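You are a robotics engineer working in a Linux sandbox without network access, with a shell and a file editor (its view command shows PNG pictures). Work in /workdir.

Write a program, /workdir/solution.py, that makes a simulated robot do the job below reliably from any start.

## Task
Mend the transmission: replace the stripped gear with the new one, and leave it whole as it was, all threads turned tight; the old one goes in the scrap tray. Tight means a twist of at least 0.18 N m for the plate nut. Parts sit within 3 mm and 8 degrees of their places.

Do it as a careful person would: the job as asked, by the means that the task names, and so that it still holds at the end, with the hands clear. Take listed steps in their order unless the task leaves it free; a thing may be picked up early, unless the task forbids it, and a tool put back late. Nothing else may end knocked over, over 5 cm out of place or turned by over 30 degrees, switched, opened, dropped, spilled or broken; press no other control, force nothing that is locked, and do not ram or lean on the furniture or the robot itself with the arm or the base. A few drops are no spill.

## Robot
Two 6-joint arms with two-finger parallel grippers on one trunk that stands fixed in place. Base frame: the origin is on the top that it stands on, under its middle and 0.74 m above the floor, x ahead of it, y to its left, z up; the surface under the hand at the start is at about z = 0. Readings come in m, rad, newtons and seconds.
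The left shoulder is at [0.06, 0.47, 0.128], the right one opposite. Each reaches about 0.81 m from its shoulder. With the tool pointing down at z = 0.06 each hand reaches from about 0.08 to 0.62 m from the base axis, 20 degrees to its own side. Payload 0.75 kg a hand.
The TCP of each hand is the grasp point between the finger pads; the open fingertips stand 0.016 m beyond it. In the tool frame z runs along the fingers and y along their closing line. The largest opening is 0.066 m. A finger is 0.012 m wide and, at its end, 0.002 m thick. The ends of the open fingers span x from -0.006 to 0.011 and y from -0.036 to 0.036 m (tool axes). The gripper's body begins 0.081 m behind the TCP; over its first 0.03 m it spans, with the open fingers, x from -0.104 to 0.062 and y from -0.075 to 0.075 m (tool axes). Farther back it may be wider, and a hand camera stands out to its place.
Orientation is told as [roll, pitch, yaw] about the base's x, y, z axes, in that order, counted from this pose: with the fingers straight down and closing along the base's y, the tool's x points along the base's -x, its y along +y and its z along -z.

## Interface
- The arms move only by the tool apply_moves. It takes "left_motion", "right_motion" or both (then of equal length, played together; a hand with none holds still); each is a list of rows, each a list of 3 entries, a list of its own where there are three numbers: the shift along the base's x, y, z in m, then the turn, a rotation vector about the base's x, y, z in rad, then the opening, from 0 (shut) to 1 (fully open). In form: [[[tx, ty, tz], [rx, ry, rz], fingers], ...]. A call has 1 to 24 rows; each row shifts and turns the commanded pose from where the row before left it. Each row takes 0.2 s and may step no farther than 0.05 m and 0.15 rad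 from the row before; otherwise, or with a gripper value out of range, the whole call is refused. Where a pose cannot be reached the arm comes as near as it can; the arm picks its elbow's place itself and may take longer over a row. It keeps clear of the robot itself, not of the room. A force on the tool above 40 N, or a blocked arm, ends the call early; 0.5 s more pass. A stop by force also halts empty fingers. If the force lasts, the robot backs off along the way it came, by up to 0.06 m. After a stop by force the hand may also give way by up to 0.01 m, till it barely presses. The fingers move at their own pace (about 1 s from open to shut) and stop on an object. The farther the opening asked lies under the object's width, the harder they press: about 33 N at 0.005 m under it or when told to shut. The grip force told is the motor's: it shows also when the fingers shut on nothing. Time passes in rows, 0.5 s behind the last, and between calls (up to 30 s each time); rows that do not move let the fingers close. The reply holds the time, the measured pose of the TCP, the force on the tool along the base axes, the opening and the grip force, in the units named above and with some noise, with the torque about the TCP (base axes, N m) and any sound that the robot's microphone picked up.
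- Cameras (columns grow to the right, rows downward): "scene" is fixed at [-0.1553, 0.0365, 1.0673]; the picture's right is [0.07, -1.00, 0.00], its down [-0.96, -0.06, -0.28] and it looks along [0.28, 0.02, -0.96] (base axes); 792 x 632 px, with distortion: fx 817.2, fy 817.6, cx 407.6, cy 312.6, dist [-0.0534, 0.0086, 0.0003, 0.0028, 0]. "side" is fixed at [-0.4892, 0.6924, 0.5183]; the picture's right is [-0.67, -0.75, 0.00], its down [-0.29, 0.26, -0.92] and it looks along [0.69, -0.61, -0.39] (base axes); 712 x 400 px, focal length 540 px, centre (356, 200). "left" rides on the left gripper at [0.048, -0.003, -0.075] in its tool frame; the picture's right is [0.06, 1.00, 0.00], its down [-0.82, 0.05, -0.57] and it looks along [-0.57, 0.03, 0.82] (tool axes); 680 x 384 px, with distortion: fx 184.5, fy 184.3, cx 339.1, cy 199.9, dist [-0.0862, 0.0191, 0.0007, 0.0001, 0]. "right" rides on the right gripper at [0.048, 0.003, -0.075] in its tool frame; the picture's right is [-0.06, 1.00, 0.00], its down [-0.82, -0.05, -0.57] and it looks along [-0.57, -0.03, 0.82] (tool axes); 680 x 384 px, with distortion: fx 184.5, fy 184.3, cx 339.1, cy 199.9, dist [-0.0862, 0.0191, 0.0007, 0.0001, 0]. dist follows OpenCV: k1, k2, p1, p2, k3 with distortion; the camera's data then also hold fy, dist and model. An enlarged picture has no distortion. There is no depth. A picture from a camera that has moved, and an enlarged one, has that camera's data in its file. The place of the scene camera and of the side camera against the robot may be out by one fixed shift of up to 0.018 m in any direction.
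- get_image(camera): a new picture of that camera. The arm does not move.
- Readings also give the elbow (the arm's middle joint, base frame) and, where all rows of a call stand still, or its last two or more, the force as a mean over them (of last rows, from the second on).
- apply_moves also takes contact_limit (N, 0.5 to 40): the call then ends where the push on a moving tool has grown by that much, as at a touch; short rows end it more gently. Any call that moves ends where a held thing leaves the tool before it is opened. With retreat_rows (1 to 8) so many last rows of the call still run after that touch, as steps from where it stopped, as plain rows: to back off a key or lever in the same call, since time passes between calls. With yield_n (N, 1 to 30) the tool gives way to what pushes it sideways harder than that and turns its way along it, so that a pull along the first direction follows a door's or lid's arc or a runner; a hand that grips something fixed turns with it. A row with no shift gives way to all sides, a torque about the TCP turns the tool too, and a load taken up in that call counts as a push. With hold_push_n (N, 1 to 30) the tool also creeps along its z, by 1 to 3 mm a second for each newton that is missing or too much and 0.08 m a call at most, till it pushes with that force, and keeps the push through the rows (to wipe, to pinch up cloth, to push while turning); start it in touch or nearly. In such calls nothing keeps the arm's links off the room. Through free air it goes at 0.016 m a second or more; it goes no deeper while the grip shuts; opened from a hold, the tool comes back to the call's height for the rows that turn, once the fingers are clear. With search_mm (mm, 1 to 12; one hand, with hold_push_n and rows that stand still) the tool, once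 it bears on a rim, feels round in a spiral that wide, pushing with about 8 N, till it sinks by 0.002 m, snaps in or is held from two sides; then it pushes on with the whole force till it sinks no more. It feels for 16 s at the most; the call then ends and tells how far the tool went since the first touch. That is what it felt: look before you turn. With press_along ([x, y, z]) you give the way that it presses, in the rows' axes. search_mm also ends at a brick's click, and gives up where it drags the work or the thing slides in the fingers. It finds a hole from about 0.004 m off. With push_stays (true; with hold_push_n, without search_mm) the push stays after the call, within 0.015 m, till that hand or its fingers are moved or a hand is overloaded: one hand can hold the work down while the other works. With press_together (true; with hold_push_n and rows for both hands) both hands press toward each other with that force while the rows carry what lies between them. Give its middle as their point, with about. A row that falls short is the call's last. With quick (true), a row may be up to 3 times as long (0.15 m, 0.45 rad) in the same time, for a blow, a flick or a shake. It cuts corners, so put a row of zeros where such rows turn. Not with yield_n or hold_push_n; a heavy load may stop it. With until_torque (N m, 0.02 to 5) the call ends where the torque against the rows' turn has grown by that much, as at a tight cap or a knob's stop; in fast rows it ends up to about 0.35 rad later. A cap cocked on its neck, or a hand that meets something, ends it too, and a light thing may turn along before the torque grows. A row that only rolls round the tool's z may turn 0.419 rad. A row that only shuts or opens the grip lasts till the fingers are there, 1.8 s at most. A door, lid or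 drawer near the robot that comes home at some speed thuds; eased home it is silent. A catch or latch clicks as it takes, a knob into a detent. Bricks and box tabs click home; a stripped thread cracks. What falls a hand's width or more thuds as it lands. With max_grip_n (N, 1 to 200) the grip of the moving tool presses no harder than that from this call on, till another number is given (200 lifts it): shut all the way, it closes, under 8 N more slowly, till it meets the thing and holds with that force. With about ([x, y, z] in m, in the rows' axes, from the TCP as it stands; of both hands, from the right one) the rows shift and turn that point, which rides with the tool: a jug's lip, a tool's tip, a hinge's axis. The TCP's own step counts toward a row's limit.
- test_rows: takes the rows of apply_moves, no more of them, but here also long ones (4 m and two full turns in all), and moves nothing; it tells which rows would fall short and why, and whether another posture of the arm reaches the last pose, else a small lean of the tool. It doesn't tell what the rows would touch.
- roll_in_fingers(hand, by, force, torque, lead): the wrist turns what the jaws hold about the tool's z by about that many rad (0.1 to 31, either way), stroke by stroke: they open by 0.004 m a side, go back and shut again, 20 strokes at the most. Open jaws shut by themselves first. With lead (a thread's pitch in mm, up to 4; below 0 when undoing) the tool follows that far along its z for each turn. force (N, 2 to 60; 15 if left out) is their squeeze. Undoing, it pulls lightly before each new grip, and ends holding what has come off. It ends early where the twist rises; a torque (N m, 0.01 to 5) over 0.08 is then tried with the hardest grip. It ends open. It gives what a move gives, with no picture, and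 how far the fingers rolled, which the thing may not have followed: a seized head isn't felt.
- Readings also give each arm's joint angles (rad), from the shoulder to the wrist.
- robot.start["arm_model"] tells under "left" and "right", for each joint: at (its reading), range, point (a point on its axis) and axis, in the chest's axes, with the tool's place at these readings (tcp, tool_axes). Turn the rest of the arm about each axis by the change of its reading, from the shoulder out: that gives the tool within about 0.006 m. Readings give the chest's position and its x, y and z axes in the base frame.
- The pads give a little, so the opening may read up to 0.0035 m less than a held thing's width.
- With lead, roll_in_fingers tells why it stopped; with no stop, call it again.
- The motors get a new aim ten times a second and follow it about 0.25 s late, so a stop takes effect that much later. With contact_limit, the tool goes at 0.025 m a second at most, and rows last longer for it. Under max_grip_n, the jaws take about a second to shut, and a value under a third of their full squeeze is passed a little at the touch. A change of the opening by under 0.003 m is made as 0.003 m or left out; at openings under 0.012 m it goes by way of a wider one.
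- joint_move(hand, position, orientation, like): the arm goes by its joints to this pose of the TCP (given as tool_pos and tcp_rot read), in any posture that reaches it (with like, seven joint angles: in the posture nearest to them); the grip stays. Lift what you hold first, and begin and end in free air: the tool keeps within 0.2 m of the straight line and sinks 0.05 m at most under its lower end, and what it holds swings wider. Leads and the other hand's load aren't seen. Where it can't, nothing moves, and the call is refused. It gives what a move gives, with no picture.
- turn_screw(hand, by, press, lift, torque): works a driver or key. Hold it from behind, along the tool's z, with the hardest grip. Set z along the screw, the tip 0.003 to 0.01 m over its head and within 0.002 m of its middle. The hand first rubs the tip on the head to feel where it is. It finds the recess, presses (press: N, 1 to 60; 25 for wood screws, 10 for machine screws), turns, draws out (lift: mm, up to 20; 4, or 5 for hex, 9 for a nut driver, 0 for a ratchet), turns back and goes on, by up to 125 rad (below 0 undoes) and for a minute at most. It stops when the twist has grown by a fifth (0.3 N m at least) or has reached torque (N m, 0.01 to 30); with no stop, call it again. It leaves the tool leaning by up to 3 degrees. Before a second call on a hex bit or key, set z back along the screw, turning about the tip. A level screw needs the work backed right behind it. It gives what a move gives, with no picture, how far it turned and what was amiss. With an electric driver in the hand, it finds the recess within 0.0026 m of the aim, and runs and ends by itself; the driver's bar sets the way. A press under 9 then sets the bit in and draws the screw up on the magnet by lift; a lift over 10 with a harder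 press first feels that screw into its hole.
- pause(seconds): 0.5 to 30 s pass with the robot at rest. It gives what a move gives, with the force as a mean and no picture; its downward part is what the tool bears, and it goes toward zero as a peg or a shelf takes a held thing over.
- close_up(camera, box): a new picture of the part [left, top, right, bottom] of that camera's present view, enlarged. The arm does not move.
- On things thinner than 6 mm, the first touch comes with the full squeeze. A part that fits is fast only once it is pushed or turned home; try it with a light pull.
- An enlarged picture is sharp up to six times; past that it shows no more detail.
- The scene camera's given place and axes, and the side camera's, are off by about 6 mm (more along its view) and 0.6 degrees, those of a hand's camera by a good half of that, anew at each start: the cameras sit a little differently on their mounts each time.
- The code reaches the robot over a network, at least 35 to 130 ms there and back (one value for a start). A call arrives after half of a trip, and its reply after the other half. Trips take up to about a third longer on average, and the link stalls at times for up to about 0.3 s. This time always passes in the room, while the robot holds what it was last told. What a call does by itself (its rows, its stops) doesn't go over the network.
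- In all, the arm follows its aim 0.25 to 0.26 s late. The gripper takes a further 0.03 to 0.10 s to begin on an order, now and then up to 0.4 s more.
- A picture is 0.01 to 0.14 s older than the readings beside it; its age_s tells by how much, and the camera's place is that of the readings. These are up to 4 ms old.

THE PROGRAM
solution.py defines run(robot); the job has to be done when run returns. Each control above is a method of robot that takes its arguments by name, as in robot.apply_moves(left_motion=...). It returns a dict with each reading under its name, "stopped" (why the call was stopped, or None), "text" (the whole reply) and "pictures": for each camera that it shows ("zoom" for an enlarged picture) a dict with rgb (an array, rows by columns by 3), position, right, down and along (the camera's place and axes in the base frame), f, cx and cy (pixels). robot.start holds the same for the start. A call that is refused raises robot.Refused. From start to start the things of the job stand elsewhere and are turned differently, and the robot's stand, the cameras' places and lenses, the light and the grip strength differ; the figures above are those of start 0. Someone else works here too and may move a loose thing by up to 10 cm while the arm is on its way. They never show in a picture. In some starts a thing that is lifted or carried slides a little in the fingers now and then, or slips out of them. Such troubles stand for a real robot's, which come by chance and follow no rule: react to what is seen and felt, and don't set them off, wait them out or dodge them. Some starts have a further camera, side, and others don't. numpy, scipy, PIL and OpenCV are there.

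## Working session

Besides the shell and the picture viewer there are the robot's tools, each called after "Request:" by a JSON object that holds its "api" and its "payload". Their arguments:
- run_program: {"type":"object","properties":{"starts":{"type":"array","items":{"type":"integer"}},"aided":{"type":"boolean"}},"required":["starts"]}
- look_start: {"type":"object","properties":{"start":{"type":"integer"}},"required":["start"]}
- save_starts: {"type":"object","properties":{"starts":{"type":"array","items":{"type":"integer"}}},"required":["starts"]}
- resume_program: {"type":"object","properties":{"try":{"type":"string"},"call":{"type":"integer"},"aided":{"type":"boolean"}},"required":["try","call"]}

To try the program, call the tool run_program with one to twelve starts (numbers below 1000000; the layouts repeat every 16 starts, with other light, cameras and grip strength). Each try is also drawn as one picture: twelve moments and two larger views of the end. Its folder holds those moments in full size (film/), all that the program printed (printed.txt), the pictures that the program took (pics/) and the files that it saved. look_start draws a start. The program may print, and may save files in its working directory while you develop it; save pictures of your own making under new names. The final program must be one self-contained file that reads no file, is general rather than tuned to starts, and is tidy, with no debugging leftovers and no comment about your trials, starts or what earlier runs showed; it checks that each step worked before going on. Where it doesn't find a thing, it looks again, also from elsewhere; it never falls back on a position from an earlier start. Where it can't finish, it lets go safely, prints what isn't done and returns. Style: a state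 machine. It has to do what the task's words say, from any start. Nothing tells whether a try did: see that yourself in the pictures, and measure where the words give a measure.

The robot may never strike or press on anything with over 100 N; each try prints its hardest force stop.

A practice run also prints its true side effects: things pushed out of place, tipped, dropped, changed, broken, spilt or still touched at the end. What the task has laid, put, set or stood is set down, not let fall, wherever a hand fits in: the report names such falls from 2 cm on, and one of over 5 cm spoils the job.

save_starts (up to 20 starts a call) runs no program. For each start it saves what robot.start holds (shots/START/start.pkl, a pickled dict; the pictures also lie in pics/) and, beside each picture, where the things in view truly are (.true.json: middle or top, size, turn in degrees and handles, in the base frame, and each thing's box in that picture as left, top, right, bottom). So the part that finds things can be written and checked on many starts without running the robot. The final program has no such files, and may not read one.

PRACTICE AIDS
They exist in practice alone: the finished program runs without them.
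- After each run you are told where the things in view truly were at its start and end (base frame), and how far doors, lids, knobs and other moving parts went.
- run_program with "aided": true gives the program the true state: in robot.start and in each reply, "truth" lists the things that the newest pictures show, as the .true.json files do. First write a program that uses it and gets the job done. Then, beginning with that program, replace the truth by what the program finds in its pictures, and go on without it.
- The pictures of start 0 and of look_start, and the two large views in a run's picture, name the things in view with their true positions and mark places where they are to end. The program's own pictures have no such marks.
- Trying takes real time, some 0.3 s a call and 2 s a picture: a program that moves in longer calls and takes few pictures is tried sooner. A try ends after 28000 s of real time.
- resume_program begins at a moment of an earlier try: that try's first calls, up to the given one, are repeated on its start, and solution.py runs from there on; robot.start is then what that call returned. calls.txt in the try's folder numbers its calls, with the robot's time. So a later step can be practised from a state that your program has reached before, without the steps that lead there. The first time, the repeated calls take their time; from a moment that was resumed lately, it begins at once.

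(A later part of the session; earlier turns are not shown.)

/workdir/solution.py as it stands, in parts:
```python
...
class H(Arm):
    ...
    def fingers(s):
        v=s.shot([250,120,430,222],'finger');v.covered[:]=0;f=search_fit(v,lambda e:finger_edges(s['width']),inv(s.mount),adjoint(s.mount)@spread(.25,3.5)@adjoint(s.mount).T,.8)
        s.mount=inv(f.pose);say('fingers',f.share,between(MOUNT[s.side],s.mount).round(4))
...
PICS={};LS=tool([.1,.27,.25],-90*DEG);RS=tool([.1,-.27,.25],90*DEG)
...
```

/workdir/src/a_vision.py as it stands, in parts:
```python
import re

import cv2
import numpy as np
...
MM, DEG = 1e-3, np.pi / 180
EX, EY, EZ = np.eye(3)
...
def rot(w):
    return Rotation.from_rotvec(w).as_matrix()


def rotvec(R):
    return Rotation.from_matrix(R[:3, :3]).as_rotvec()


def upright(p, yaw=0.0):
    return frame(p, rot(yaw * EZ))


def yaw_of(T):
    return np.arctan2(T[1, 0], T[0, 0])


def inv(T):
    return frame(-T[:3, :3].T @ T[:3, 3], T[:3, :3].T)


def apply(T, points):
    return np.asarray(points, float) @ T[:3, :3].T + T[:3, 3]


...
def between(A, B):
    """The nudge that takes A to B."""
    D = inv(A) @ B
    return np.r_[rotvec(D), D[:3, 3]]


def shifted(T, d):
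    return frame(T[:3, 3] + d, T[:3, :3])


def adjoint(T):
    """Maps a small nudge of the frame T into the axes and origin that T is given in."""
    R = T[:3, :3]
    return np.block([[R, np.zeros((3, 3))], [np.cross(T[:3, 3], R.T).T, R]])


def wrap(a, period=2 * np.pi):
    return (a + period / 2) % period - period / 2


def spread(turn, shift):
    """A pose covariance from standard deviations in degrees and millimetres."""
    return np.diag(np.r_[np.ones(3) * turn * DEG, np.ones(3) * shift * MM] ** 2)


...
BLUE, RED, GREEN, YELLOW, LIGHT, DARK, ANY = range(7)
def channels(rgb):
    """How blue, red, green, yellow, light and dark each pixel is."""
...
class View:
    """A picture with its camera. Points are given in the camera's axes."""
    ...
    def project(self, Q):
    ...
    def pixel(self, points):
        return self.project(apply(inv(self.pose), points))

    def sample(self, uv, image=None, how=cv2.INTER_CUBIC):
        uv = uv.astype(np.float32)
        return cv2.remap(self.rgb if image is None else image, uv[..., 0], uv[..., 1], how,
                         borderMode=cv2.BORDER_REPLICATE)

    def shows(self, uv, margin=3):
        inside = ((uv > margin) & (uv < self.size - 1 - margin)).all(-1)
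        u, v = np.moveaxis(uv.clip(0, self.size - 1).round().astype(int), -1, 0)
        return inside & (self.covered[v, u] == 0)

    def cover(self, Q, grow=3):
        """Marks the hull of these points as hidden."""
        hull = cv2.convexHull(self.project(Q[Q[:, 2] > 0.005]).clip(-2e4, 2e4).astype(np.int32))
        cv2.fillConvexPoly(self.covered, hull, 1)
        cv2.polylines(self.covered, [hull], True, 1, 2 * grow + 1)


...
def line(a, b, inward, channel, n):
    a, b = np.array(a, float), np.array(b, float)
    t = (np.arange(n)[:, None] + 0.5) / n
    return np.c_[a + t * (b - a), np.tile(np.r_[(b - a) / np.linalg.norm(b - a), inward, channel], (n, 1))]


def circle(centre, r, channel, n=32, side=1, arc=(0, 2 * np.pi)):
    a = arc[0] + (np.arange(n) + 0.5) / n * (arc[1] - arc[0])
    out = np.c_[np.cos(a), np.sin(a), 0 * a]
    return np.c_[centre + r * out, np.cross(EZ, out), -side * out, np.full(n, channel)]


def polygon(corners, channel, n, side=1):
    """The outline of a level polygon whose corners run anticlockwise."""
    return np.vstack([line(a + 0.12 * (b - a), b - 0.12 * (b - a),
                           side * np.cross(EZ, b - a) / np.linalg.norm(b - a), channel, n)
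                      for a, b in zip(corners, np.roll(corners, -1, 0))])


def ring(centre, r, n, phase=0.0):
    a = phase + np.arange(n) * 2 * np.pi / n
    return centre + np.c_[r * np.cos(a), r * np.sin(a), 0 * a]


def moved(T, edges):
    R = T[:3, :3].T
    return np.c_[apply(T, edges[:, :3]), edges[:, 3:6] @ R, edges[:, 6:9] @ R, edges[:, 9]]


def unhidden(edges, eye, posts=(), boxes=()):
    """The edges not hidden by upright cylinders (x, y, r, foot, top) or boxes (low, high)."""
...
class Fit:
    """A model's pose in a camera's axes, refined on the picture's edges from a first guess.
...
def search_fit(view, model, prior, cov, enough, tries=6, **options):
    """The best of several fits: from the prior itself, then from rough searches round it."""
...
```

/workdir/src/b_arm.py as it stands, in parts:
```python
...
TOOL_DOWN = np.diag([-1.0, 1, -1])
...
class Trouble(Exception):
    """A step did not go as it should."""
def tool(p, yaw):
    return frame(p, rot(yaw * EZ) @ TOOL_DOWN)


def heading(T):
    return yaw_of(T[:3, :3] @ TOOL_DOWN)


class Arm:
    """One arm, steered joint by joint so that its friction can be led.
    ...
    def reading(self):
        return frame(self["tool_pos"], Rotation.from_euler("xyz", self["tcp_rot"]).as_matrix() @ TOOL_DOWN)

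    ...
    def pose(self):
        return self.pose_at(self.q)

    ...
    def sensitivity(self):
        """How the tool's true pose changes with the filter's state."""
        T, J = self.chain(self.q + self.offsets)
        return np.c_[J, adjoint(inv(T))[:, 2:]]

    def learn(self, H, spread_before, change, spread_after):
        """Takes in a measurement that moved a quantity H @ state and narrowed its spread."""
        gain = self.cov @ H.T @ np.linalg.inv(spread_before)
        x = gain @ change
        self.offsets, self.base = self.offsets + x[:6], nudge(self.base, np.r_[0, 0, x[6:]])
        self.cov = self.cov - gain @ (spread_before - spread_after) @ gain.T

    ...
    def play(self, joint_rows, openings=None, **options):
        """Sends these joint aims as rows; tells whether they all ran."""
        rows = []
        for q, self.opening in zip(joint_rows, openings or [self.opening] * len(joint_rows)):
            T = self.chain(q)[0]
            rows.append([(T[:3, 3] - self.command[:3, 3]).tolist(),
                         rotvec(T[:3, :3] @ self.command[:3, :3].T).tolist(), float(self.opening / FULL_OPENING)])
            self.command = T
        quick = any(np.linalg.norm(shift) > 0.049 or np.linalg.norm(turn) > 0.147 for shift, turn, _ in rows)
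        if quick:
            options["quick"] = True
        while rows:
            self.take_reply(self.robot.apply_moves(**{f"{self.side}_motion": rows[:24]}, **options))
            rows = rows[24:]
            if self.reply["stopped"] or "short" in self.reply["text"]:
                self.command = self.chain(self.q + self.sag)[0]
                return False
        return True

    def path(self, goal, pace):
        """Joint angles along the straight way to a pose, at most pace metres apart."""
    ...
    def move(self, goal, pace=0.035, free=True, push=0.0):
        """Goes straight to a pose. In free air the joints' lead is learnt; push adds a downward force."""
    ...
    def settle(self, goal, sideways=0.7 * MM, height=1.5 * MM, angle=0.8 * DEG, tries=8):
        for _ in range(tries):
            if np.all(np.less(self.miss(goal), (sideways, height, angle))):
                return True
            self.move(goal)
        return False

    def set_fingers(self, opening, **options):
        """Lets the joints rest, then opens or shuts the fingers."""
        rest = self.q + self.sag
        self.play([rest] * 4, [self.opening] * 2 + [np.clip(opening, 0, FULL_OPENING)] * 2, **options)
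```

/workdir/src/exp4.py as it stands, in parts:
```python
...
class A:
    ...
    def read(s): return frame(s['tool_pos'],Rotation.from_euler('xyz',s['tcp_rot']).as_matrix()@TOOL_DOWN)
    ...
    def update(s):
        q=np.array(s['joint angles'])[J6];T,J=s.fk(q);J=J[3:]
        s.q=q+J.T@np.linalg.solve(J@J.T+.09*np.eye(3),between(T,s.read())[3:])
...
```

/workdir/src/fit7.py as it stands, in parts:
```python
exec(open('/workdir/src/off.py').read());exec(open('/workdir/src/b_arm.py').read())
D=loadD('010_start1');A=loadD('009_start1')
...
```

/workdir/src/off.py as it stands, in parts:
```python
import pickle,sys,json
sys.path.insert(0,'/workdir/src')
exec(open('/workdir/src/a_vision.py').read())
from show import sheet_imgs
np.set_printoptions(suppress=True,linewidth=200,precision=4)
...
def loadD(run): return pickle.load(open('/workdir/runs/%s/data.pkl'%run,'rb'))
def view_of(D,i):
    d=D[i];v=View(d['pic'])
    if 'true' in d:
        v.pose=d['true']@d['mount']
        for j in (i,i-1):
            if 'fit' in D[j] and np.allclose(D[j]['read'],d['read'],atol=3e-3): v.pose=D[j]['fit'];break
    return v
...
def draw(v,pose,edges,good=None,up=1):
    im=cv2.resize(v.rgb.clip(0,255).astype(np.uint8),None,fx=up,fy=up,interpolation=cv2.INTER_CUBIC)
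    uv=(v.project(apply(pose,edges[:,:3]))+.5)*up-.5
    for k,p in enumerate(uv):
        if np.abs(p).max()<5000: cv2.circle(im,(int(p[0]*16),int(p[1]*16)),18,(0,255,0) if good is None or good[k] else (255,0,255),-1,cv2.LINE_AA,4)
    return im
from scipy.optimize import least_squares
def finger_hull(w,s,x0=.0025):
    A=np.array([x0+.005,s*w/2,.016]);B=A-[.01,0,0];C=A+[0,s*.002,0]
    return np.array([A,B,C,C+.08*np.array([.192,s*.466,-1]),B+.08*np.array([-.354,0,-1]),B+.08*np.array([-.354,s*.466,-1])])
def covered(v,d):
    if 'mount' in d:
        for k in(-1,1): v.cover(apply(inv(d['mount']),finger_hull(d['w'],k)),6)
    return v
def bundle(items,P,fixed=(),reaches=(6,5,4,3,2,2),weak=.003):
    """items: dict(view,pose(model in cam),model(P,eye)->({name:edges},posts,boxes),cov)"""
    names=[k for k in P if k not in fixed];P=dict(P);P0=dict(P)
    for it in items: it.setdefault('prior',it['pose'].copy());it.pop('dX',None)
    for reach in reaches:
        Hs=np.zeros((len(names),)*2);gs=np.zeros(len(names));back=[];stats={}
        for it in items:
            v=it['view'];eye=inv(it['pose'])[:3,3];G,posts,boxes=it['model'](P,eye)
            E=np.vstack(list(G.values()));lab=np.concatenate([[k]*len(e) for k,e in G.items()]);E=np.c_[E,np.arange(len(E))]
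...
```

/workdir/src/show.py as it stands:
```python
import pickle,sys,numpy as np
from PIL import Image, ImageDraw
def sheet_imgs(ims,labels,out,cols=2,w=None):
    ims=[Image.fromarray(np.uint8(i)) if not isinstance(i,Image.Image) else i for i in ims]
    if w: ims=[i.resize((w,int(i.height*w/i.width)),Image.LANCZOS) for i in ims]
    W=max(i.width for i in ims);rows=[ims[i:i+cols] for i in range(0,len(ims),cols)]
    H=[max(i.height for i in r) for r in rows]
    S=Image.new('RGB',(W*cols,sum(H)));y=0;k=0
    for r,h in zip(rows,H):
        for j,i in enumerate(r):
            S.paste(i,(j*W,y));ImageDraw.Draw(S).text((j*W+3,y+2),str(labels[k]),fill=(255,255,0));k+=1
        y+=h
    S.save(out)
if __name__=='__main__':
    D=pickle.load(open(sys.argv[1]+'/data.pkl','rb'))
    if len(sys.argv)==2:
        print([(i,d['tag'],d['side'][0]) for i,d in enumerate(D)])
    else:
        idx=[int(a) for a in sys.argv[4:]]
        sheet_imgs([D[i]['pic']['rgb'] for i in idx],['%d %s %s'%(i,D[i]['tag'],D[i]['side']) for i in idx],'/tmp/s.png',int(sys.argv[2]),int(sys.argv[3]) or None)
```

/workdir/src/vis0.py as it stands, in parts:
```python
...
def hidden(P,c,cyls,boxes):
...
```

```bash
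cd /workdir; python3 - <<'E'
s=open('src/a_vision.py').read()
s=s.replace("import re\n\nimport cv2","from dataclasses import dataclass\n\nimport cv2")
a=s.index("def polygon(");b=s.index("def ring(")
s=s[:a]+'''def polygon(corners, channel, n, side=1):
    """The outline of a level polygon whose corners run anticlockwise."""
    sides = np.roll(corners, -1, 0) - corners
    t = 0.12 + 0.76 * (np.arange(n)[:, None] + 0.5) / n
    points = (corners[:, None] + t * sides[:, None]).reshape(-1, 3)
    along = np.repeat(sides / np.linalg.norm(sides, axis=1, keepdims=True), n, 0)
    return np.c_[points, along, side * np.cross(EZ, along), np.full(len(points), channel)]


'''+s[b:]
s=s.replace('''    def cover(self, Q, grow=3):''','''    def on_level(self, centre, n, step):
        """The picture laid flat round a point, n pixels to each side, and where it shows anything."""
        s = np.arange(-n, n + 1) * step
        Q = apply(inv(self.pose), centre + np.stack(np.broadcast_arrays(s, s[:, None], 0), -1))
        uv = self.project(Q)
        fine = self.f[0] * step / np.linalg.norm(Q[n, n])
        smooth = cv2.GaussianBlur(self.rgb, (0, 0), max(0.5 * fine, 0.3))
        return self.sample(uv, smooth, cv2.INTER_LINEAR), self.shows(uv) & (Q[..., 2] > 0.02)

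    def box_round(self, points, grow=0):
        """The part of the picture that holds these points; None if they lie outside."""
        uv = self.pixel(points)
        low, high = np.maximum(uv.min(0) - grow, 0), np.minimum(uv.max(0) + grow, self.size)
        return [int(x) for x in (*low, *high)] if (high - low).min() > 12 else None

    def cover(self, Q, grow=3):''')
s+='''

def sweep(view, edges, centre, half, step, turns, count):
    """The likeliest poses of a flat edge model within half of a centre on its level, best first."""
    level = edges[:, 2].mean() * EZ
    pad, n = int(np.hypot(*edges[:, :2].T).max() / step) + 2, int(half / step)
    rgb, shown = view.on_level(centre + level, n + pad, step)
    down, across = np.gradient(channels(cv2.GaussianBlur(rgb, (0, 0), 1.0)), axis=(0, 1))
    slope = (across + 1j * down).astype(np.complex64) * shown[..., None]
    slope /= np.abs(slope) + 0.012
    fields = [*np.moveaxis(slope, -1, 0).copy(), 0.75 * slope[..., LIGHT] ** 2 + 0.25 * slope[..., BLUE] ** 2]
    scores = np.zeros((len(turns), 2 * n + 1, 2 * n + 1), np.float32)
    for score, turn in zip(scores, turns):
        for row in moved(upright([0, 0, 0], turn), edges):
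            (u, v), channel = (row[:2] / step).round().astype(int) + pad, int(row[9])
            facing = complex(row[6], -row[7]) ** (2 if channel == ANY else 1)
            score += (fields[channel][v:v + 2 * n + 1, u:u + 2 * n + 1] * facing).real
    best, poses = scores.max(0), []
    for _ in range(count):
        v, u = np.unravel_index(best.argmax(), best.shape)
        poses.append(upright(centre + step * np.array([u - n, v - n, 0]), turns[scores[:, v, u].argmax()]))
        cv2.circle(best, (int(u), int(v)), max(pad // 3, 2), -1e9, -1)
    return poses
'''
open('src/a_vision.py','w').write(s)
E
cat > src/c_models.py <<'E'


# --------------------------------------------------------------------------- the transmission
# Its frame has the origin on the table under its middle and y along its length. A part's frame
# has the origin in the middle of its foot and x toward a corner of its bore.

MID_SHAFT, OUT_SHAFT, MOTOR, STUD = 0.0137, -0.0244, 0.048, 0.0859
MID_TOP, OUT_TOP, STUD_TOP, PLATE_TOP = 0.1198, 0.1455, 0.1279, 0.1165
MODULE = 0.00127


def cog(z, teeth, tip, root, channel, phase=0.0, widths=(0.00066, 0.00138), side=1):
    tooth = np.array([[root, -widths[1], z], [tip, -widths[0], z], [tip, widths[0], z], [root, widths[1], z]])
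    turns = rot((phase + np.arange(teeth)[:, None] * 2 * np.pi / teeth) * EZ)
    return polygon(np.einsum("kij,nj->kni", turns, tooth).reshape(-1, 3), channel, 1, side)


def spur(z, teeth, channel, phase=0.0):
    tip = MODULE * (teeth + 2) / 2
    return cog(z, teeth, tip, tip - 0.00275, channel, phase)


def bore(z, channel):
    return polygon(ring(z * EZ, 0.00756, 6), channel, 5)


def holes(z, pitch, channel):
    return np.vstack([circle(c, 0.004, channel, 10) for c in ring(z * EZ, pitch, 6, 30 * DEG)])


def oblong(x0, x1, y0, y1, z):
    return np.array([[x0, y0, z], [x1, y0, z], [x1, y1, z], [x0, y1, z]])


def drum(r, foot, top, rim, channel):
    """A chamfered cylinder: its outline, and the near half of the rim of its top face."""
    def edges(eye):
        toward, half = np.arctan2(eye[1], eye[0]), np.arccos(min(1, r / np.hypot(*eye[:2])))
        return np.vstack([circle(top * EZ, r, channel, 28, arc=(toward + half, toward + 2 * np.pi - half)),
                          circle(foot * EZ, r, channel, 24, arc=(toward - 0.9 * half, toward + 0.9 * half)),
                          circle(rim[1] * EZ, rim[0], LIGHT, 16, arc=(toward - half, toward + half))])
    return edges


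def fixed(*edges):
    edges = np.vstack(edges)
    return lambda eye: edges


KNOB, KNOB_FOOT = (cog(z, 12, 0.013, 0.0114, channel, 0, (0.00094, 0.0023))
                   for z, channel in ((0.0201, ANY), (0.0063, DARK)))
NUT_HOLE = circle(0.0201 * EZ, 0.00326, DARK, 20)
BEARINGS = np.vstack([circle([0, y, 0.0095], r, channel, 28, side) for y in (MID_SHAFT, OUT_SHAFT)
                      for r, channel, side in ((0.0141, BLUE, -1), (0.0119, RED, 1))])
PLATE = np.vstack([BEARINGS] + [edges for s in (-1, 1) for edges in (
    line([s * 0.0218, -0.098, 0.009], [s * 0.0218, 0.098, 0.009], -s * EX, ANY, 50),
    line([-0.02, s * 0.0999, 0.009], [0.02, s * 0.0999, 0.009], -s * EY, ANY, 14))])


def nut_edges(eye):
    near = KNOB_FOOT[:, :2] @ eye[:2] > 0.009 * np.hypot(*eye[:2])
    return np.vstack([KNOB, NUT_HOLE, KNOB_FOOT[near]])


def pulley_edges(eye):
    return np.vstack([drum(0.0213, 0.0002, 0.0173, (0.021, 0.0175), RED)(eye), bore(0.0176, DARK)])


def spacer_edges(eye):
    return np.vstack([drum(0.0105, 0.0005, 0.0097, (0.0105, 0.0098), YELLOW)(eye),
                      circle(0.0102 * EZ, 0.00815, ANY, 24)])


@dataclass(eq=False)
class Part:
    name: str
    edges: callable     # its edge model as seen from a point
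    face: np.ndarray    # a flat edge model to search for it
    radius: float
    height: float
    period: float       # the least turn after which it looks the same; 0 if it is round
    width: float = 0.0  # what the fingers read on it
    tips: float = 0.0   # how high over its foot the fingertips take it
    y: float = 0.0      # where its foot sits in the transmission
    foot: float = 0.0
    clear: float = 0.0  # the top of what it slides over
    side: str = ""      # the arm that handles it
    heading: float = 0.0
    place: str = "rig"
    pose: np.ndarray = None

    def hull(self, grow=0.0):
        """Points round the part."""
        levels = (-grow, self.height + grow)
        if self.name == "plate":
            x, y = 0.022 + grow, 0.1 + grow
            return np.vstack([oblong(-x, x, a, a + y / 2, z) for z in levels for a in np.arange(-2, 2) * y / 2])
        return np.vstack([ring(z * EZ, self.radius + grow, 16) for z in levels])

    @property
    def turns(self):
        return np.arange(0, self.period - 1e-6, 5 * DEG) if self.period else [0.0]


def gear(name, teeth, pitch, colour, **more):
    radius = MODULE * (teeth + 2) / 2
    edges = fixed(spur(0.0127, teeth, ANY), holes(0.0127, pitch, ANY), bore(0.0127, ANY))
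    face = np.vstack([holes(0.0127, pitch, DARK), bore(0.0127, DARK), circle(0.0127 * EZ, radius - MODULE, colour)])
    return Part(name, edges, face, radius, 0.0127, 60 * DEG, tips=0.002, **more)


def nut(side, y):
    return Part(f"{side} nut", nut_edges, np.vstack([KNOB, NUT_HOLE, NUT_HOLE]), 0.013, 0.0201, 30 * DEG,
                0.0233, 0.008, y, PLATE_TOP, STUD_TOP, side, np.sign(-y) * 90 * DEG)


def make_parts():
    left, right = dict(side="left", heading=-90 * DEG), dict(side="right", heading=90 * DEG)
    middle, out = dict(y=MID_SHAFT, clear=MID_TOP), dict(y=OUT_SHAFT, clear=OUT_TOP)
    return {part.name: part for part in (
        nut("left", STUD), nut("right", -STUD),
        Part("keeper", drum(0.011, 0.0005, 0.0145, (0.0102, 0.0152), GREEN), circle(0.015 * EZ, 0.011, GREEN),
             0.011, 0.0152, 0, 0.0211, 0.003, foot=0.1358, **out, **right),
        Part("pulley", pulley_edges, np.vstack([circle(0.0176 * EZ, 0.0212, RED), bore(0.0176, DARK)]),
             0.0213, 0.0176, 60 * DEG, 0.0406, 0.002, foot=0.117, **out, **right),
        Part("plate", fixed(PLATE), BEARINGS, 0.1, 0.009, 360 * DEG, 0.0435, 0.0015,
             0, 0.1075, OUT_TOP, **right),
        Part("spacer", spacer_edges, np.vstack([circle(0.01 * EZ, 0.0105, YELLOW), circle(0.01 * EZ, 0.008, DARK)]),
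             0.0105, 0.0102, 0, 0.0198, 0.002, foot=0.0965, **out, **right),
        gear("output gear", 36, 0.0142, ANY, width=0.0435, foot=0.0838, **out, **right),
        Part("pinion", fixed(spur(0.0235, 24, LIGHT, 7.5 * DEG), bore(0.0235, ANY)),
             np.vstack([circle(0.0235 * EZ, 0.0152, YELLOW), bore(0.0235, DARK)]),
             0.0165, 0.0235, 60 * DEG, 0.0285, 0.009, foot=0.0828, **middle, **left),
        gear("old gear", 42, 0.0165, RED, width=0.0518, foot=0.0701, **middle, side="right", heading=-60 * DEG),
        gear("new gear", 42, 0.0165, LIGHT, width=0.0518, foot=0.0701, **middle, **left, place="table"))}


FRAME = np.vstack(
    [polygon(oblong(-0.034, -0.0259, -0.0601, 0, 0.0665), BLUE, 10, -1),
     polygon(ring([0, MID_SHAFT, MID_TOP], 0.0054, 6, 90 * DEG), ANY, 4),
     circle([0, OUT_SHAFT, OUT_TOP], 0.003, ANY, 16), circle([0, MOTOR, 0.0825], 0.0026, LIGHT, 12)]
    + [circle([0, y, 0.0675], 0.01527, BLUE, 28, -1) for y in (MID_SHAFT, OUT_SHAFT)]
    + [edges for s in (-1, 1) for edges in (
        circle([0, s * STUD, STUD_TOP], 0.00202, ANY, 16),
        polygon(ring([0, s * STUD, 0.1068], 0.00706, 6), BLUE, 3, -1),
        line([s * 0.0369, -0.098, 0.0638], [s * 0.0369, 0.098, 0.0638], -s * EX, BLUE, 50),
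        line([-0.033, s * 0.1048, 0.0638], [0.033, s * 0.1048, 0.0638], -s * EY, BLUE, 20))])
POSTS = [(0, MID_SHAFT, 0.0073, 0.067, 0.117), (0, OUT_SHAFT, 0.0073, 0.067, 0.133),
         (0, OUT_SHAFT, 0.004, 0.13, 0.1435), (0, OUT_SHAFT, 0.01, 0.067, 0.0838), (0, MOTOR, 0.009, 0.07, 0.082)]
POSTS += [(0, s * STUD, r, foot, top) for s in (-1, 1) for r, foot, top in ((0.007, 0.066, 0.1065), (0.003, 0.1, 0.1265))]


def unhidden_on_rig(edges, eye, parts):
    """The edges, in the transmission's frame, that neither its own posts nor these parts on it hide."""
    posts = [(0, p.y, p.radius + 0.0005, p.foot, p.foot + p.height) for p in parts if p.name != "plate"]
    boxes = [(np.array([-0.0225, -0.1005, p.foot]), np.array([0.0225, 0.1005, PLATE_TOP]))
             for p in parts if p.name == "plate"]
    return unhidden(edges, eye, POSTS + posts, boxes)


def rig_model(parts):
    """The edge model of the transmission with these parts on it."""
    def edges(eye):
        shown = [unhidden_on_rig(FRAME, eye, parts)]
        for part in parts:
            if part.name in ("plate", "keeper"):
                seat = upright([0, part.y, part.foot])
                others = [other for other in parts if other is not part]
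                shown.append(unhidden_on_rig(moved(seat, part.edges(eye - seat[:3, 3])), eye, others))
        return np.vstack(shown)
    return edges
E
cat > src/off2.py <<'E'
import pickle,sys,json,time
sys.path.insert(0,'/workdir/src')
for f in('a_vision','b_arm','c_models'): exec(compile(open('/workdir/src/%s.py'%f).read(),f,'exec'))
s=open('/workdir/src/off.py').read();exec(s[s.index('from show'):s.index('from scipy.optimize')]);exec(s[s.index('def finger_hull'):s.index('def bundle')])
E
cat > /tmp/t.py <<'E'
exec(open('/workdir/src/off2.py').read())
D=loadD('010_start1');A=loadD('009_start1');P=make_parts()
N=dict(nut1='left nut',nut_1='right nut',output='output gear',old='old gear')
ims=[];labs=[]
for S in(A,D):
  for i,d in enumerate(S):
    t=d['tag'].split(' ',1)
    if len(t)>1 and t[1].startswith('lying') and 'true' in d:
        p=P[N.get(t[0],t[0])];v=covered(view_of(S,i),d);v.pose=d['true']@d['mount'];c=d['true'][:3,3]*[1,1,0];wide='wide' in t[1]
        t0=time.time();C=sweep(v,p.face,c,.12 if wide else .02,.001 if wide else .0005,p.turns,3);t1=time.time()
        F=[Fit(v,p.edges,inv(v.pose)@T,spread([1.5,1.5,4],[3,3,4])) for T in C]
        print(d['tag'],'%.2f %.2f'%(t1-t0,time.time()-t1),[('%.2f'%f.share,f.count,'%.0f'%f.strain,((v.pose@f.pose)[:3,3]*1e3).round(1).tolist()) for f in F],(rotvec(v.pose@F[0].pose)/DEG).round(1))
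        ims.append(draw(v,F[0].pose,F[0].edges,F[0].good)[:,140:540]);labs.append(d['tag'])
sheet_imgs(ims,labs,'/tmp/s.png',5,300)
E
OMP_NUM_THREADS=1 python3 /tmp/t.py
```

```text
nut1 lying 0.02 0.02 [('0.93', 68, '0', [20.0, 151.5, 1.0]), ('0.27', 22, '0', [19.2, 166.1, 0.2]), ('0.36', 27, '0', [6.9, 158.4, -0.3])] [-0.4 -0.  16.2]
nut1 lying wide 0.05 0.02 [('0.96', 77, '0', [19.7, 150.3, -0.2]), ('0.41', 33, '1', [125.6, 224.2, 2.2]), ('0.38', 30, '0', [114.1, 235.2, 1.0])] [-0.2 -0.1 16. ]
keeper lying 0.01 0.02 [('0.78', 53, '8', [-10.4, -270.9, -1.6]), ('0.06', 4, '1', [-11.4, -274.6, -1.6]), ('0.09', 6, '0', [-15.0, -274.2, -1.2])] [ 4.1 -0.6  0. ]
keeper lying wide 0.02 0.02 [('0.82', 56, '2', [-11.3, -269.9, -2.4]), ('0.81', 55, '4', [-11.3, -270.0, -1.9]), ('0.81', 55, '2', [-11.4, -269.8, -2.9])] [ 1.6 -0.2 -0. ]
pulley lying 0.02 0.02 [('0.93', 80, '1', [-11.5, -206.0, -1.9]), ('0.15', 12, '0', [-11.6, -201.6, 1.4]), ('0.09', 8, '0', [-7.8, -214.2, 2.4])] [-0.9 -0.3 29.4]
pulley lying wide 0.06 0.02 [('0.94', 92, '1', [-12.5, -205.2, -3.4]), ('0.31', 30, '3', [-10.7, -207.4, 2.8]), ('0.39', 38, '6', [-11.5, -204.8, -3.2])] [ 0.1 -0.  20.8]
nut_1 lying 0.01 0.02 [('0.95', 75, '0', [50.1, -291.9, -0.2]), ('0.15', 12, '0', [51.8, -306.5, -0.4]), ('0.20', 16, '1', [44.3, -305.0, -2.0])] [-0.2 -0.4 21.1]
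nut_1 lying wide 0.04 0.02 [('0.94', 74, '0', [49.5, -291.6, -0.7]), ('0.22', 17, '0', [37.0, -299.3, -0.2]), ('0.35', 28, '0', [43.6, -305.1, -0.8])] [ 0.1 -0.1 21.1]
plate lying 0.11 0.02 [('0.94', 120, '0', [114.5, -211.3, 0.0]), ('0.46', 60, '0', [114.4, -224.2, 0.1]), ('0.37', 60, '0', [102.5, -228.8, 0.0])] [-0.   0.2 -0.4]
plate lying wide 0.47 0.03 [('0.93', 210, '0', [113.8, -221.7, 0.2]), ('1.00', 240, '1', [113.9, -210.8, -0.4]), ('0.34', 82, '1', [92.6, -222.8, -0.5])] [  0.    0.5 179.7]
spacer lying 0.01 0.02 [('0.91', 84, '0', [49.4, -232.4, -0.6]), ('0.15', 14, '0', [48.5, -237.9, 1.1]), ('0.08', 7, '0', [56.8, -247.8, -2.0])] [-0.3 -0.3 -0. ]
spacer lying wide 0.02 0.02 [('0.52', 48, '0', [48.7, -232.2, -0.1]), ('0.37', 34, '1', [113.8, -201.4, 2.4]), ('0.26', 24, '0', [118.0, -237.3, 1.0])] [ 0.  -0.1  0. ]
output lying 0.02 0.02 [('0.20', 27, '0', [-16.3, -155.4, -0.5]), ('0.98', 86, '0', [-10.0, -145.4, -1.3]), ('0.24', 31, '0', [-3.8, -155.1, -0.6])] [-0.5  0.3 20.2]
output lying wide 0.09 0.03 [('0.93', 214, '0', [-10.0, -145.5, -1.3]), ('0.27', 55, '0', [-17.4, -133.2, 0.0]), ('0.27', 39, '0', [-13.7, -207.1, 1.8])] [-0.4 -0.4 30. ]
pinion lying 0.01 0.02 [('1.00', 115, '0', [29.9, 217.8, -1.1]), ('0.09', 11, '0', [29.8, 223.8, -0.4]), ('0.17', 21, '0', [30.2, 236.9, -2.2])] [-0.2 -0.2 30.1]
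pinion lying wide 0.05 0.02 [('0.98', 124, '2', [29.9, 217.3, -0.8]), ('0.24', 30, '1', [29.4, 221.2, -0.4]), ('0.33', 42, '3', [130.4, 242.0, -3.9])] [ 0. -0. 45.]
old lying 0.02 0.03 [('0.84', 173, '1', [225.6, -219.7, 3.6]), ('0.13', 34, '0', [211.5, -220.6, 0.5]), ('0.12', 29, '0', [219.0, -206.4, -0.1])] [ 0.1 -0.3 30.8]
old lying wide 0.09 0.03 [('0.90', 232, '0', [225.7, -218.7, 2.4]), ('0.23', 59, '1', [220.0, -206.4, -2.8]), ('0.28', 66, '0', [276.4, -162.4, 1.1])] [ 0.1 -0.2 30.8]
```

View /tmp/s.png

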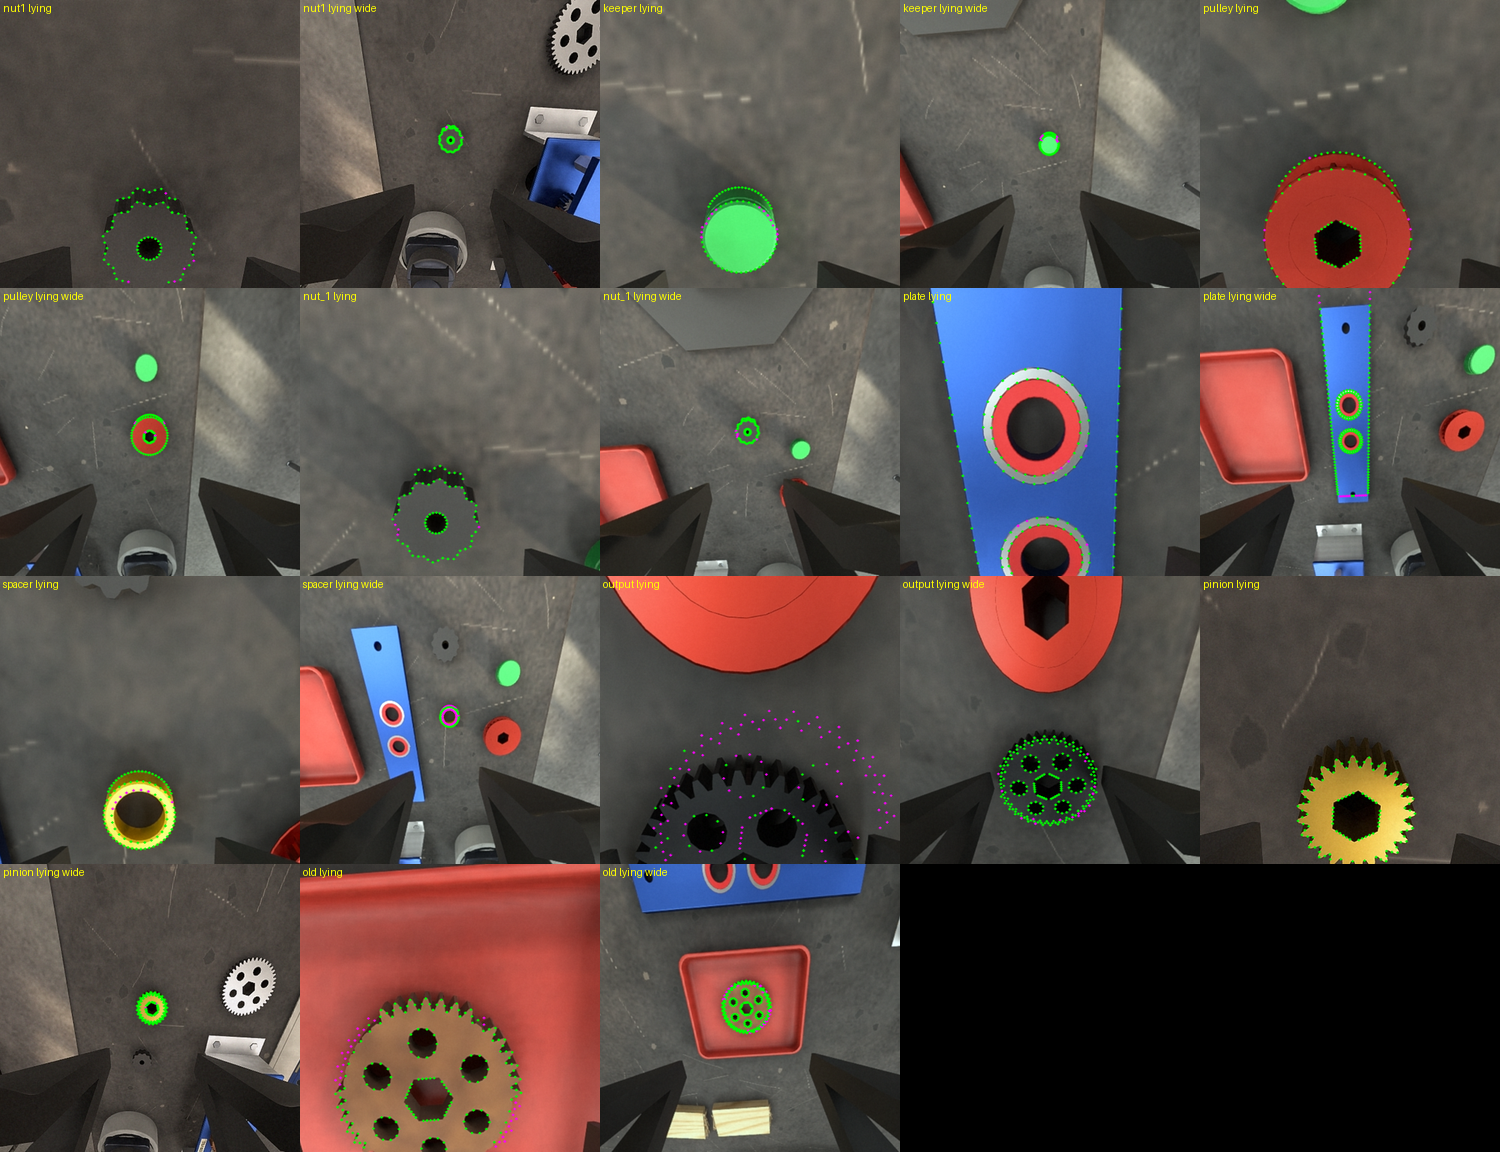

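```bash
cd /workdir; python3 - <<'E'
s=open('src/b_arm.py').read()
s=s.replace('''if self.reply["stopped"] or "short" in self.reply["text"]:''','''if self.reply["stopped"] or any(word in self.reply["text"] for word in ("short", "out of reach")):''')
open('src/b_arm.py','w').write(s)
s=open('src/c_models.py').read()
s=s.replace('''-s * EY, ANY, 14))])


def nut''','''-s * EY, ANY, 20),
    circle([0, s * STUD, 0.009], 0.0033, BLUE, 16, -1))])


def nut''')
open('src/c_models.py','w').write(s)
E
cat > src/d_hand.py <<'E'


# --------------------------------------------------------------------------- hands

TIP = 0.016                        # the fingertips stand this far beyond the grasp point
FINGER_CORNER = np.array([0.0084, 0, TIP])
FINGER_BACK, FINGER_FRONT = np.array([0.192, 0.466, -1]), np.array([-0.354, 0.099, -1])


def finger_corners(opening, sign):
    near = FINGER_CORNER + sign * opening / 2 * EY
    return near, near - 0.01 * EX, near + sign * 0.0017 * EY, np.array([1, sign, 1])


def finger_edges(opening):
    edges = []
    for sign in (-1, 1):
        near, far, outer, mirror = finger_corners(opening - 0.0002, sign)
        back, front = FINGER_BACK * mirror, FINGER_FRONT * mirror
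        edges += [line(near - 0.001 * EX, far + 0.001 * EX, sign * EY, DARK, 16),
                  line(outer + 0.001 * back, outer + 0.018 * back, -EX, DARK, 20),
                  line(far + 0.001 * front, far + 0.018 * front, sign * EY, DARK, 20)]
    return np.vstack(edges)


def finger_hull(opening, sign):
    near, far, outer, mirror = finger_corners(opening, sign)
    return np.array([near, far, outer, outer + 0.08 * FINGER_BACK * mirror,
                     far + 0.08 * FINGER_FRONT * [1, 0, 1], far + 0.08 * np.array([-0.354, 0.466 * sign, -1])])


class Hand(Arm):
    """An arm with its gripper, its camera and the part that it holds."""

    def __init__(self, robot, side):
        super().__init__(robot, side)
        self.lens = View(robot.start["pictures"][side])
        self.mount = inv(self.reading()) @ self.lens.told
        self.part = self.grasp = None

    @property
    def camera(self):
        return self.pose @ self.mount

    @property
    def load(self):
        """The pose of the held part."""
        return self.pose @ self.grasp

    def picture(self, points, grow=8):
        """An enlarged picture of these points, in which the fingers count as hidden."""
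        self.lens.pose = self.camera
        box = self.lens.box_round(points, grow)
        if box is None or box[1] > 0.6 * self.lens.size[1]:
            raise Trouble(f"the {self.side} camera does not face what it should look at")
        box[3] = min(box[3], int(0.66 * self.lens.size[1]))
        reply = self.robot.close_up(camera=self.side, box=box)
        view = View(reply["pictures"]["zoom"])
        view.pose = self.camera
        for sign in (-1, 1):
            view.cover(apply(inv(self.mount), finger_hull(self["width"], sign)), 5)
        return view

    def calibrate_camera(self):
        """Finds the camera's place on the gripper from the outline of the fingers."""
        edges = finger_edges(self["width"])
        view = self.picture(apply(self.pose, edges[:, :3]), 14)
        view.covered[:] = 0
        lever = adjoint(self.mount)
        fit = search_fit(view, fixed(edges), inv(self.mount), lever @ spread(0.25, 3.5) @ lever.T, 0.8)
        if fit.share > 0.6:
            self.mount = inv(fit.pose)
        return fit.share > 0.6

    def expect(self, pose, doubt=0.0):
        """A thing's pose in the camera, its covariance, and how it depends on the arm's filter."""
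        H = -adjoint(inv(pose) @ self.pose) @ self.sensitivity()
        lever = adjoint(inv(pose) @ self.camera)
        return inv(self.camera) @ pose, H @ self.cov @ H.T + lever @ spread(0.08, 0.15) @ lever.T + doubt, H

    def sight_rig(self, rig, parts):
        """Corrects the arm's pose by a picture of the transmission with these parts on it."""
        view = self.picture(apply(rig, np.vstack([oblong(-0.04, 0.04, -0.105, 0.105, 0.066),
                                                  oblong(-0.022, 0.022, -0.1, 0.1, 0.13)])), 12)
        if self.part:
            view.cover(apply(inv(self.mount) @ self.grasp, self.part.hull(0.0015)))
        prior, cov, H = self.expect(rig)
        fit = search_fit(view, rig_model(parts), prior, cov, 0.75, 8)
        seen = fit.share > 0.55 and fit.count > 50
        if seen:
            self.learn(H, cov, between(prior, fit.pose), fit.cov)
        return seen

    def sight_part(self, part, half, hide=lambda edges, eye: edges):
        """Looks for a part that stands upright within half of where it is thought to be."""
        centre = part.pose[:3, 3]
        view = self.picture(apply(part.pose, part.hull(half) * [1, 1, 0]) + part.height * EZ, 12)
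        step = 0.001 if half > 0.03 else 0.0005
        best = None
        for guess in sweep(view, part.face, centre, half, step, part.turns, 6):
            prior, cov, H = self.expect(guess, spread([0.3, 0.3, 4], [3, 3, 0.4]))
            fit = Fit(view, part.edges, prior, cov)
            merit = fit.count - 0.5 * len(fit.edges) - fit.strain
            if fit.share > 0.6 and fit.count > 30 and (best is None or merit > best[0]):
                best = merit, fit, prior, cov, H
        if best:
            _, fit, prior, cov, H = best
            self.learn(H, cov, between(prior, fit.pose), fit.cov)
            part.pose = self.camera @ fit.pose
        return bool(best)

    def sight_held(self):
        """Measures how the held part sits in the fingers."""
        view = self.picture(apply(self.load, self.part.hull(0.004)))
        prior = inv(self.mount) @ self.grasp
        fit = Fit(view, self.part.edges, prior, spread([1, 1, 2], 1.5))
        if fit.share < 0.7:
            fit = search_fit(view, self.part.edges, prior, spread([4, 4, 5], 3), 0.7, 10)
        if fit.share > 0.55:
            self.grasp = self.mount @ fit.pose
        return fit.share > 0.55
E
cat > src/dev.py <<'E'


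# ---- development hooks
import pickle, time, os, sys
LOG = open('log.txt', 'w', buffering=1)
DATA = []
np.set_printoptions(suppress=True, linewidth=200)
def say(*a): print(*a, file=LOG)
def where():
    f = sys._getframe(2); names = []
    while f and len(names) < 3:
        if f.f_code.co_name not in ('play', 'run', '<module>', 'logged', 'wrapped'): names.append(f.f_code.co_name)
        if f.f_code.co_name == 'run': break
        f = f.f_back
    return '<'.join(names)
def eul(T): return (Rotation.from_matrix(T[:3, :3]).as_euler('xyz') / DEG).round(1)
def mm(T): return (T[:3, 3] * 1e3).round(1)
_take = Arm.take_reply
def logged(s, o):
    _take(s, o); T = s.pose
    ex = [l for l in o['text'].split('\n') if not l.startswith(('left_', 'right_', 'chest', 'time', 'left joints allow', 'right joints allow', 'truth'))]
    lag = (s.command[:3, 3] - s['tool_pos']) * 1e3 if hasattr(s, 'command') else np.zeros(3)
    say(s.robot._n, s.side[0], where(), 't%.0f' % o['time_s'], mm(T), eul(T[:3, :3] @ TOOL_DOWN), *(('load', mm(s.load), eul(s.load)) if getattr(s, 'part', None) else ()),
        'lag', lag.round(1), 'F', s['contact_force'], 'Mz', s['moment'][2], 'w', s['width'], s['finger_force'], ex or '')
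Arm.take_reply = logged
FITS = []
_fit = Fit.__init__
def fit_init(s, *a, **k): _fit(s, *a, **k); FITS.append(s)
Fit.__init__ = fit_init
_view = View.__init__
def view_init(s, p): _view(s, p); s.pic = p
View.__init__ = view_init
def spy(name):
    inner = getattr(Hand, name)
    def wrapped(s, *a, **k):
        FITS.clear(); T = s.pose; before = dict(mount=s.mount, grasp=s.grasp, cov=s.cov.copy(), true=T)
        part = a[0] if a and isinstance(a[0], Part) else s.part
        was = part.pose if part else None
        out = inner(s, *a, **k)
        f = max(FITS, key=lambda f: f.count - .5 * len(f.edges) - f.strain)
        extra = ''
        if name == 'sight_held': extra = 'grasp %s %s change %s' % (mm(s.grasp), eul(TOOL_DOWN @ s.grasp[:3, :3]), (between(before['grasp'], s.grasp) / np.r_[[DEG] * 3, [MM] * 3]).round(1))
        elif name == 'calibrate_camera': extra = str((between(before['mount'], s.mount) / np.r_[[DEG] * 3, [MM] * 3]).round(1))
        else: extra = 'moved %s %s' % (((s.pose - T)[:3, 3] * 1e3).round(1), (between(T, s.pose)[:3] / DEG).round(2))
        if name == 'sight_part': extra += ' at %s %s' % (mm(part.pose), eul(part.pose))
        say(s.robot._n, '   ', name, part.name if part else '', out, 'share %.2f n %d strain %.1f fits %d' % (f.share, f.count, f.strain, len(FITS)), extra)
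        DATA.append(dict(before, tag=name + ' ' + (part.name if part else ''), side=s.side, n=s.robot._n, pic=f.view.pic, covered=np.packbits(f.view.covered), pose=f.pose, edges=f.edges, good=getattr(f, 'good', None), ok=out, w=s['width'], q=s.q, was=was, read=s.reading()))
        return out
    setattr(Hand, name, wrapped)
for name in ('calibrate_camera', 'sight_rig', 'sight_part', 'sight_held'): spy(name)
E
cat > src/exp6.py <<'E'
RIG=upright([.14,.06,0]);P=make_parts();PICS={}
def on_rig(): return [p for p in P.values() if p.place=='rig']
def load_old(robot,f):
    l,r,st,p=pickle.load(open(f,'rb'));PICS.update(p);out=[]
    for d in(l,r):
        a=Hand.__new__(Hand);a.__dict__.update(d);a.robot=robot;a.part=a.grasp=None;a.lens=View(p[a.side]);a.mount=shifted(a.mount,.0009*EX);a.cov=a.cov+np.diag(np.r_[[.2*DEG]*7,[.001]*3]**2);out.append(a)
    return out
def save(robot,L,R):
    pickle.dump([{k:v for k,v in a.__dict__.items() if k!='robot'} for a in(L,R)]+[{k:(p.place,p.pose) for k,p in P.items()},PICS],open('state%d.pkl'%robot._n,'wb'));print('saved',robot._n)
def load(robot,f):
    l,r,st,p=pickle.load(open(f,'rb'));PICS.update(p);out=[]
    for k,(a,b) in st.items(): P[k].place,P[k].pose=a,b
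    for d in(l,r): a=Hand.__new__(Hand);a.__dict__.update(d);a.robot=robot;out.append(a)
    return out
def szoom(robot,cam,p,h,tag=''):
    v=View(PICS[cam]);box=v.box_round(np.array(p)+h*np.vstack([np.eye(3),-np.eye(3)]))
    DATA.append(dict(tag=tag,side=cam,pic=robot.close_up(camera=cam,box=box)['pictures']['zoom'],n=robot._n))
def go(h,T,*a,**k):
    if not h.move(T,*a,**k): raise Trouble('stopped')
def seat(p): return RIG@upright([0,p.y,p.foot],0 if p.name=='plate' else 90*DEG)
def pick(h,p,hd=None,high=.19):
    say('===== pick',p.name);hd=p.heading if hd is None else hd;h.opening=min(.066,p.width+.018);c=p.pose[:3,3]*[1,1,0]
    go(h,tool(h.pose[:3,3]*[1,1,0]+high*EZ,heading(h.pose)));go(h,tool(c+.17*EZ,hd));go(h,tool(c+(TIP+.05)*EZ,hd))
    assert h.sight_part(p,.025)
    if p.period and 'nut' not in p.name: hd+=wrap(yaw_of(p.pose)+p.heading-yaw_of(seat(p))-hd,p.period)
    G=lambda dz:tool(p.pose[:3,3]+(TIP+p.tips+dz)*EZ,hd)
    go(h,G(.018),.012);assert h.sight_part(p,.008);go(h,G(.007),.004);h.settle(G(.004),.001,.002);go(h,G(0),.003);h.settle(G(0),.001,.0012,tries=3)
    h.set_fingers(0);h.part=p;h.grasp=inv(h.pose)@p.pose;p.place='hand';go(h,shifted(h.pose,.02*EZ),.007,free=False);h.sight_held()
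def aim(h,z,off=(0,0,0)):
    p=h.part;S=seat(p);yaw=yaw_of(S);want=yaw_of(h.load)+wrap(h.want-heading(h.pose))
    yaw=want+wrap(yaw-want,p.period) if p.period and 'nut' not in p.name else want
    return upright([S[0,3]+off[0],S[1,3]+off[1],z],yaw+off[2])@inv(h.grasp)
def hover(h,p,hd=None,high=.16):
    h.want=p.heading if hd is None else hd
    go(h,shifted(h.pose,(high-h.load[2,3])*EZ));go(h,aim(h,high));go(h,aim(h,p.clear+.009),.01);h.sight_rig(RIG,on_rig());h.sight_held()
def enter(h,p,top,off=(0,0,0),depth=.006):
    go(h,aim(h,top+.005,off),.003);h.sight_rig(RIG,on_rig());ok=h.settle(aim(h,top+.003,off),.0005,.0015,.6*DEG);say('settled',ok)
    go(h,aim(h,top-depth,off),.002,free=False);say('ENTER',p.name,off,'foot below top %.1f'%((top-h.load[2,3])*1e3));return top-h.load[2,3]
def lower(h,p,z,off=(0,0,0)):
    while h.load[2,3]-z>.004:
        z0=h.load[2,3];goal=max(z,z0-.012);go(h,aim(h,goal,off),.003,free=False)
        if h.load[2,3]>goal+.6*(z0-goal): say('JAM');return False
    go(h,aim(h,z-.003,off),.002,free=False);say('SEATED',p.name,'%.1f'%((h.load[2,3]-z)*1e3));return True
def release(h,p,high=.19):
    h.set_fingers(h['width']+.012);h.part=None;p.place='rig';p.pose=seat(p);szoom(h.robot,'scene',p.pose[:3,3],.05,p.name+' seated')
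    go(h,shifted(h.pose,(high-h.pose[2,3])*EZ),.012);h.sight_rig(RIG,on_rig())
LS=tool([.1,.27,.25],-90*DEG);RS=tool([.1,-.27,.25],90*DEG)
E
cat > src/run6a.py <<'E'
def run(robot):
    L,R=load_old(robot,'/workdir/runs/010_start1/state254.pkl');D=DEG
    for k,c in {'new gear':(.131,.242),'pinion':(.03,.218),'left nut':(.02,.151),'output gear':(-.01,-.145),'spacer':(.049,-.232),'plate':(.114,-.211),'pulley':(-.012,-.206),'right nut':(.05,-.292),'keeper':(-.01,-.27),'old gear':(.225,-.22)}.items():
        P[k].place='table';P[k].pose=upright([*c,0])
    try:
        print(list(robot.close_up(camera='left',box=[200,0,480,230]).keys()))
        L.sight_rig(RIG,on_rig());p=P['new gear'];pick(L,p);hover(L,p)
        for off in[(.0015,0,0),(0,-.0025,0),(0,0,8*D),(0,0,20*D)]:
            enter(L,p,p.clear,off);L.sight_held();go(L,aim(L,p.clear+.008,off),.004,free=False);L.sight_held()
        enter(L,p,p.clear);lower(L,p,p.foot);L.sight_held()
        q=L.q+L.sag
        for a in(2,4,6,0): L.play([q+np.r_[0,0,0,0,0,a*D]]*2)
        L.sight_held();release(L,p)
        p=P['pinion'];pick(L,p);hover(L,p);enter(L,p,p.clear);lower(L,p,p.foot);release(L,p);go(L,LS);save(robot,L,R)
        R.opening=.066;go(R,tool([.14,-.02,.19],90*D));R.sight_rig(RIG,on_rig())
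        for k in('output gear','spacer'):
            p=P[k]
            if k=='output gear':
                go(R,tool([.03,-.2,.19],90*D));pk=pick(R,p,high=.19)
                go(R,shifted(R.pose,np.array([.04,-.02,.02])))
            else: pick(R,p)
            hover(R,p);enter(R,p,p.clear);enter(R,p,.1355);lower(R,p,p.foot);release(R,p)
        save(robot,L,R)
        p=P['plate'];pick(R,p);hover(R,p,high=.156);enter(R,p,.1355,depth=.003);enter(R,p,STUD_TOP);lower(R,p,p.foot);release(R,p,.172);go(R,tool([.14,-.03,.19],90*D));go(R,RS);save(robot,L,R)
    finally: pickle.dump(DATA,open('data.pkl','wb'))
E
cat src/a_vision.py src/b_arm.py src/c_models.py src/d_hand.py src/dev.py src/exp6.py src/run6a.py > solution.py; python3 -c "import ast;ast.parse(open('solution.py').read())"; head -3 runs/010_start1/calls.txt; sed -n 262,266p runs/010_start1/calls.txt; cat runs/010_start1/printed.txt | tail; tail -3 runs/010_start1/log.txt
```

```text
1 1.9 s joint_move
2 3.2 s joint_move
3 3.3 s close_up
262 303.3 s apply_moves
263 303.4 s close_up
264 305.7 s apply_moves
265 306.5 s apply_moves
266 306.5 s close_up
saved 41
saved 129
saved 179
saved 223
saved 254
249 l move<survey t501 [140.3  74.4 109.8] [ -0.    0.2 -90.4] lag [ 0.6 -0.4  9.1] F [1.1, -7.5, 0.6] Mz -0.01 w 0.0659 0.0 ['stops so far: 13, the hardest at 58 N']
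  look empty 0.95 110 strain 1.3 moved [-0.1  0.2 -0.4] [ 0.01  0.08 -0.01] [ 1.35 -0.43  0.64 -3.66 -0.39  2.12] [-0.8 -6.2 -1.1]
252 l move t502 [139.7  74.9 179.7] [ -0.1   0.4 -89.7] lag [ 0.8 -1.8 14. ] F [0.5, 0.0, -3.3] Mz 0.05 w 0.0659 0.1 ['stops so far: 13, the hardest at 58 N']
```

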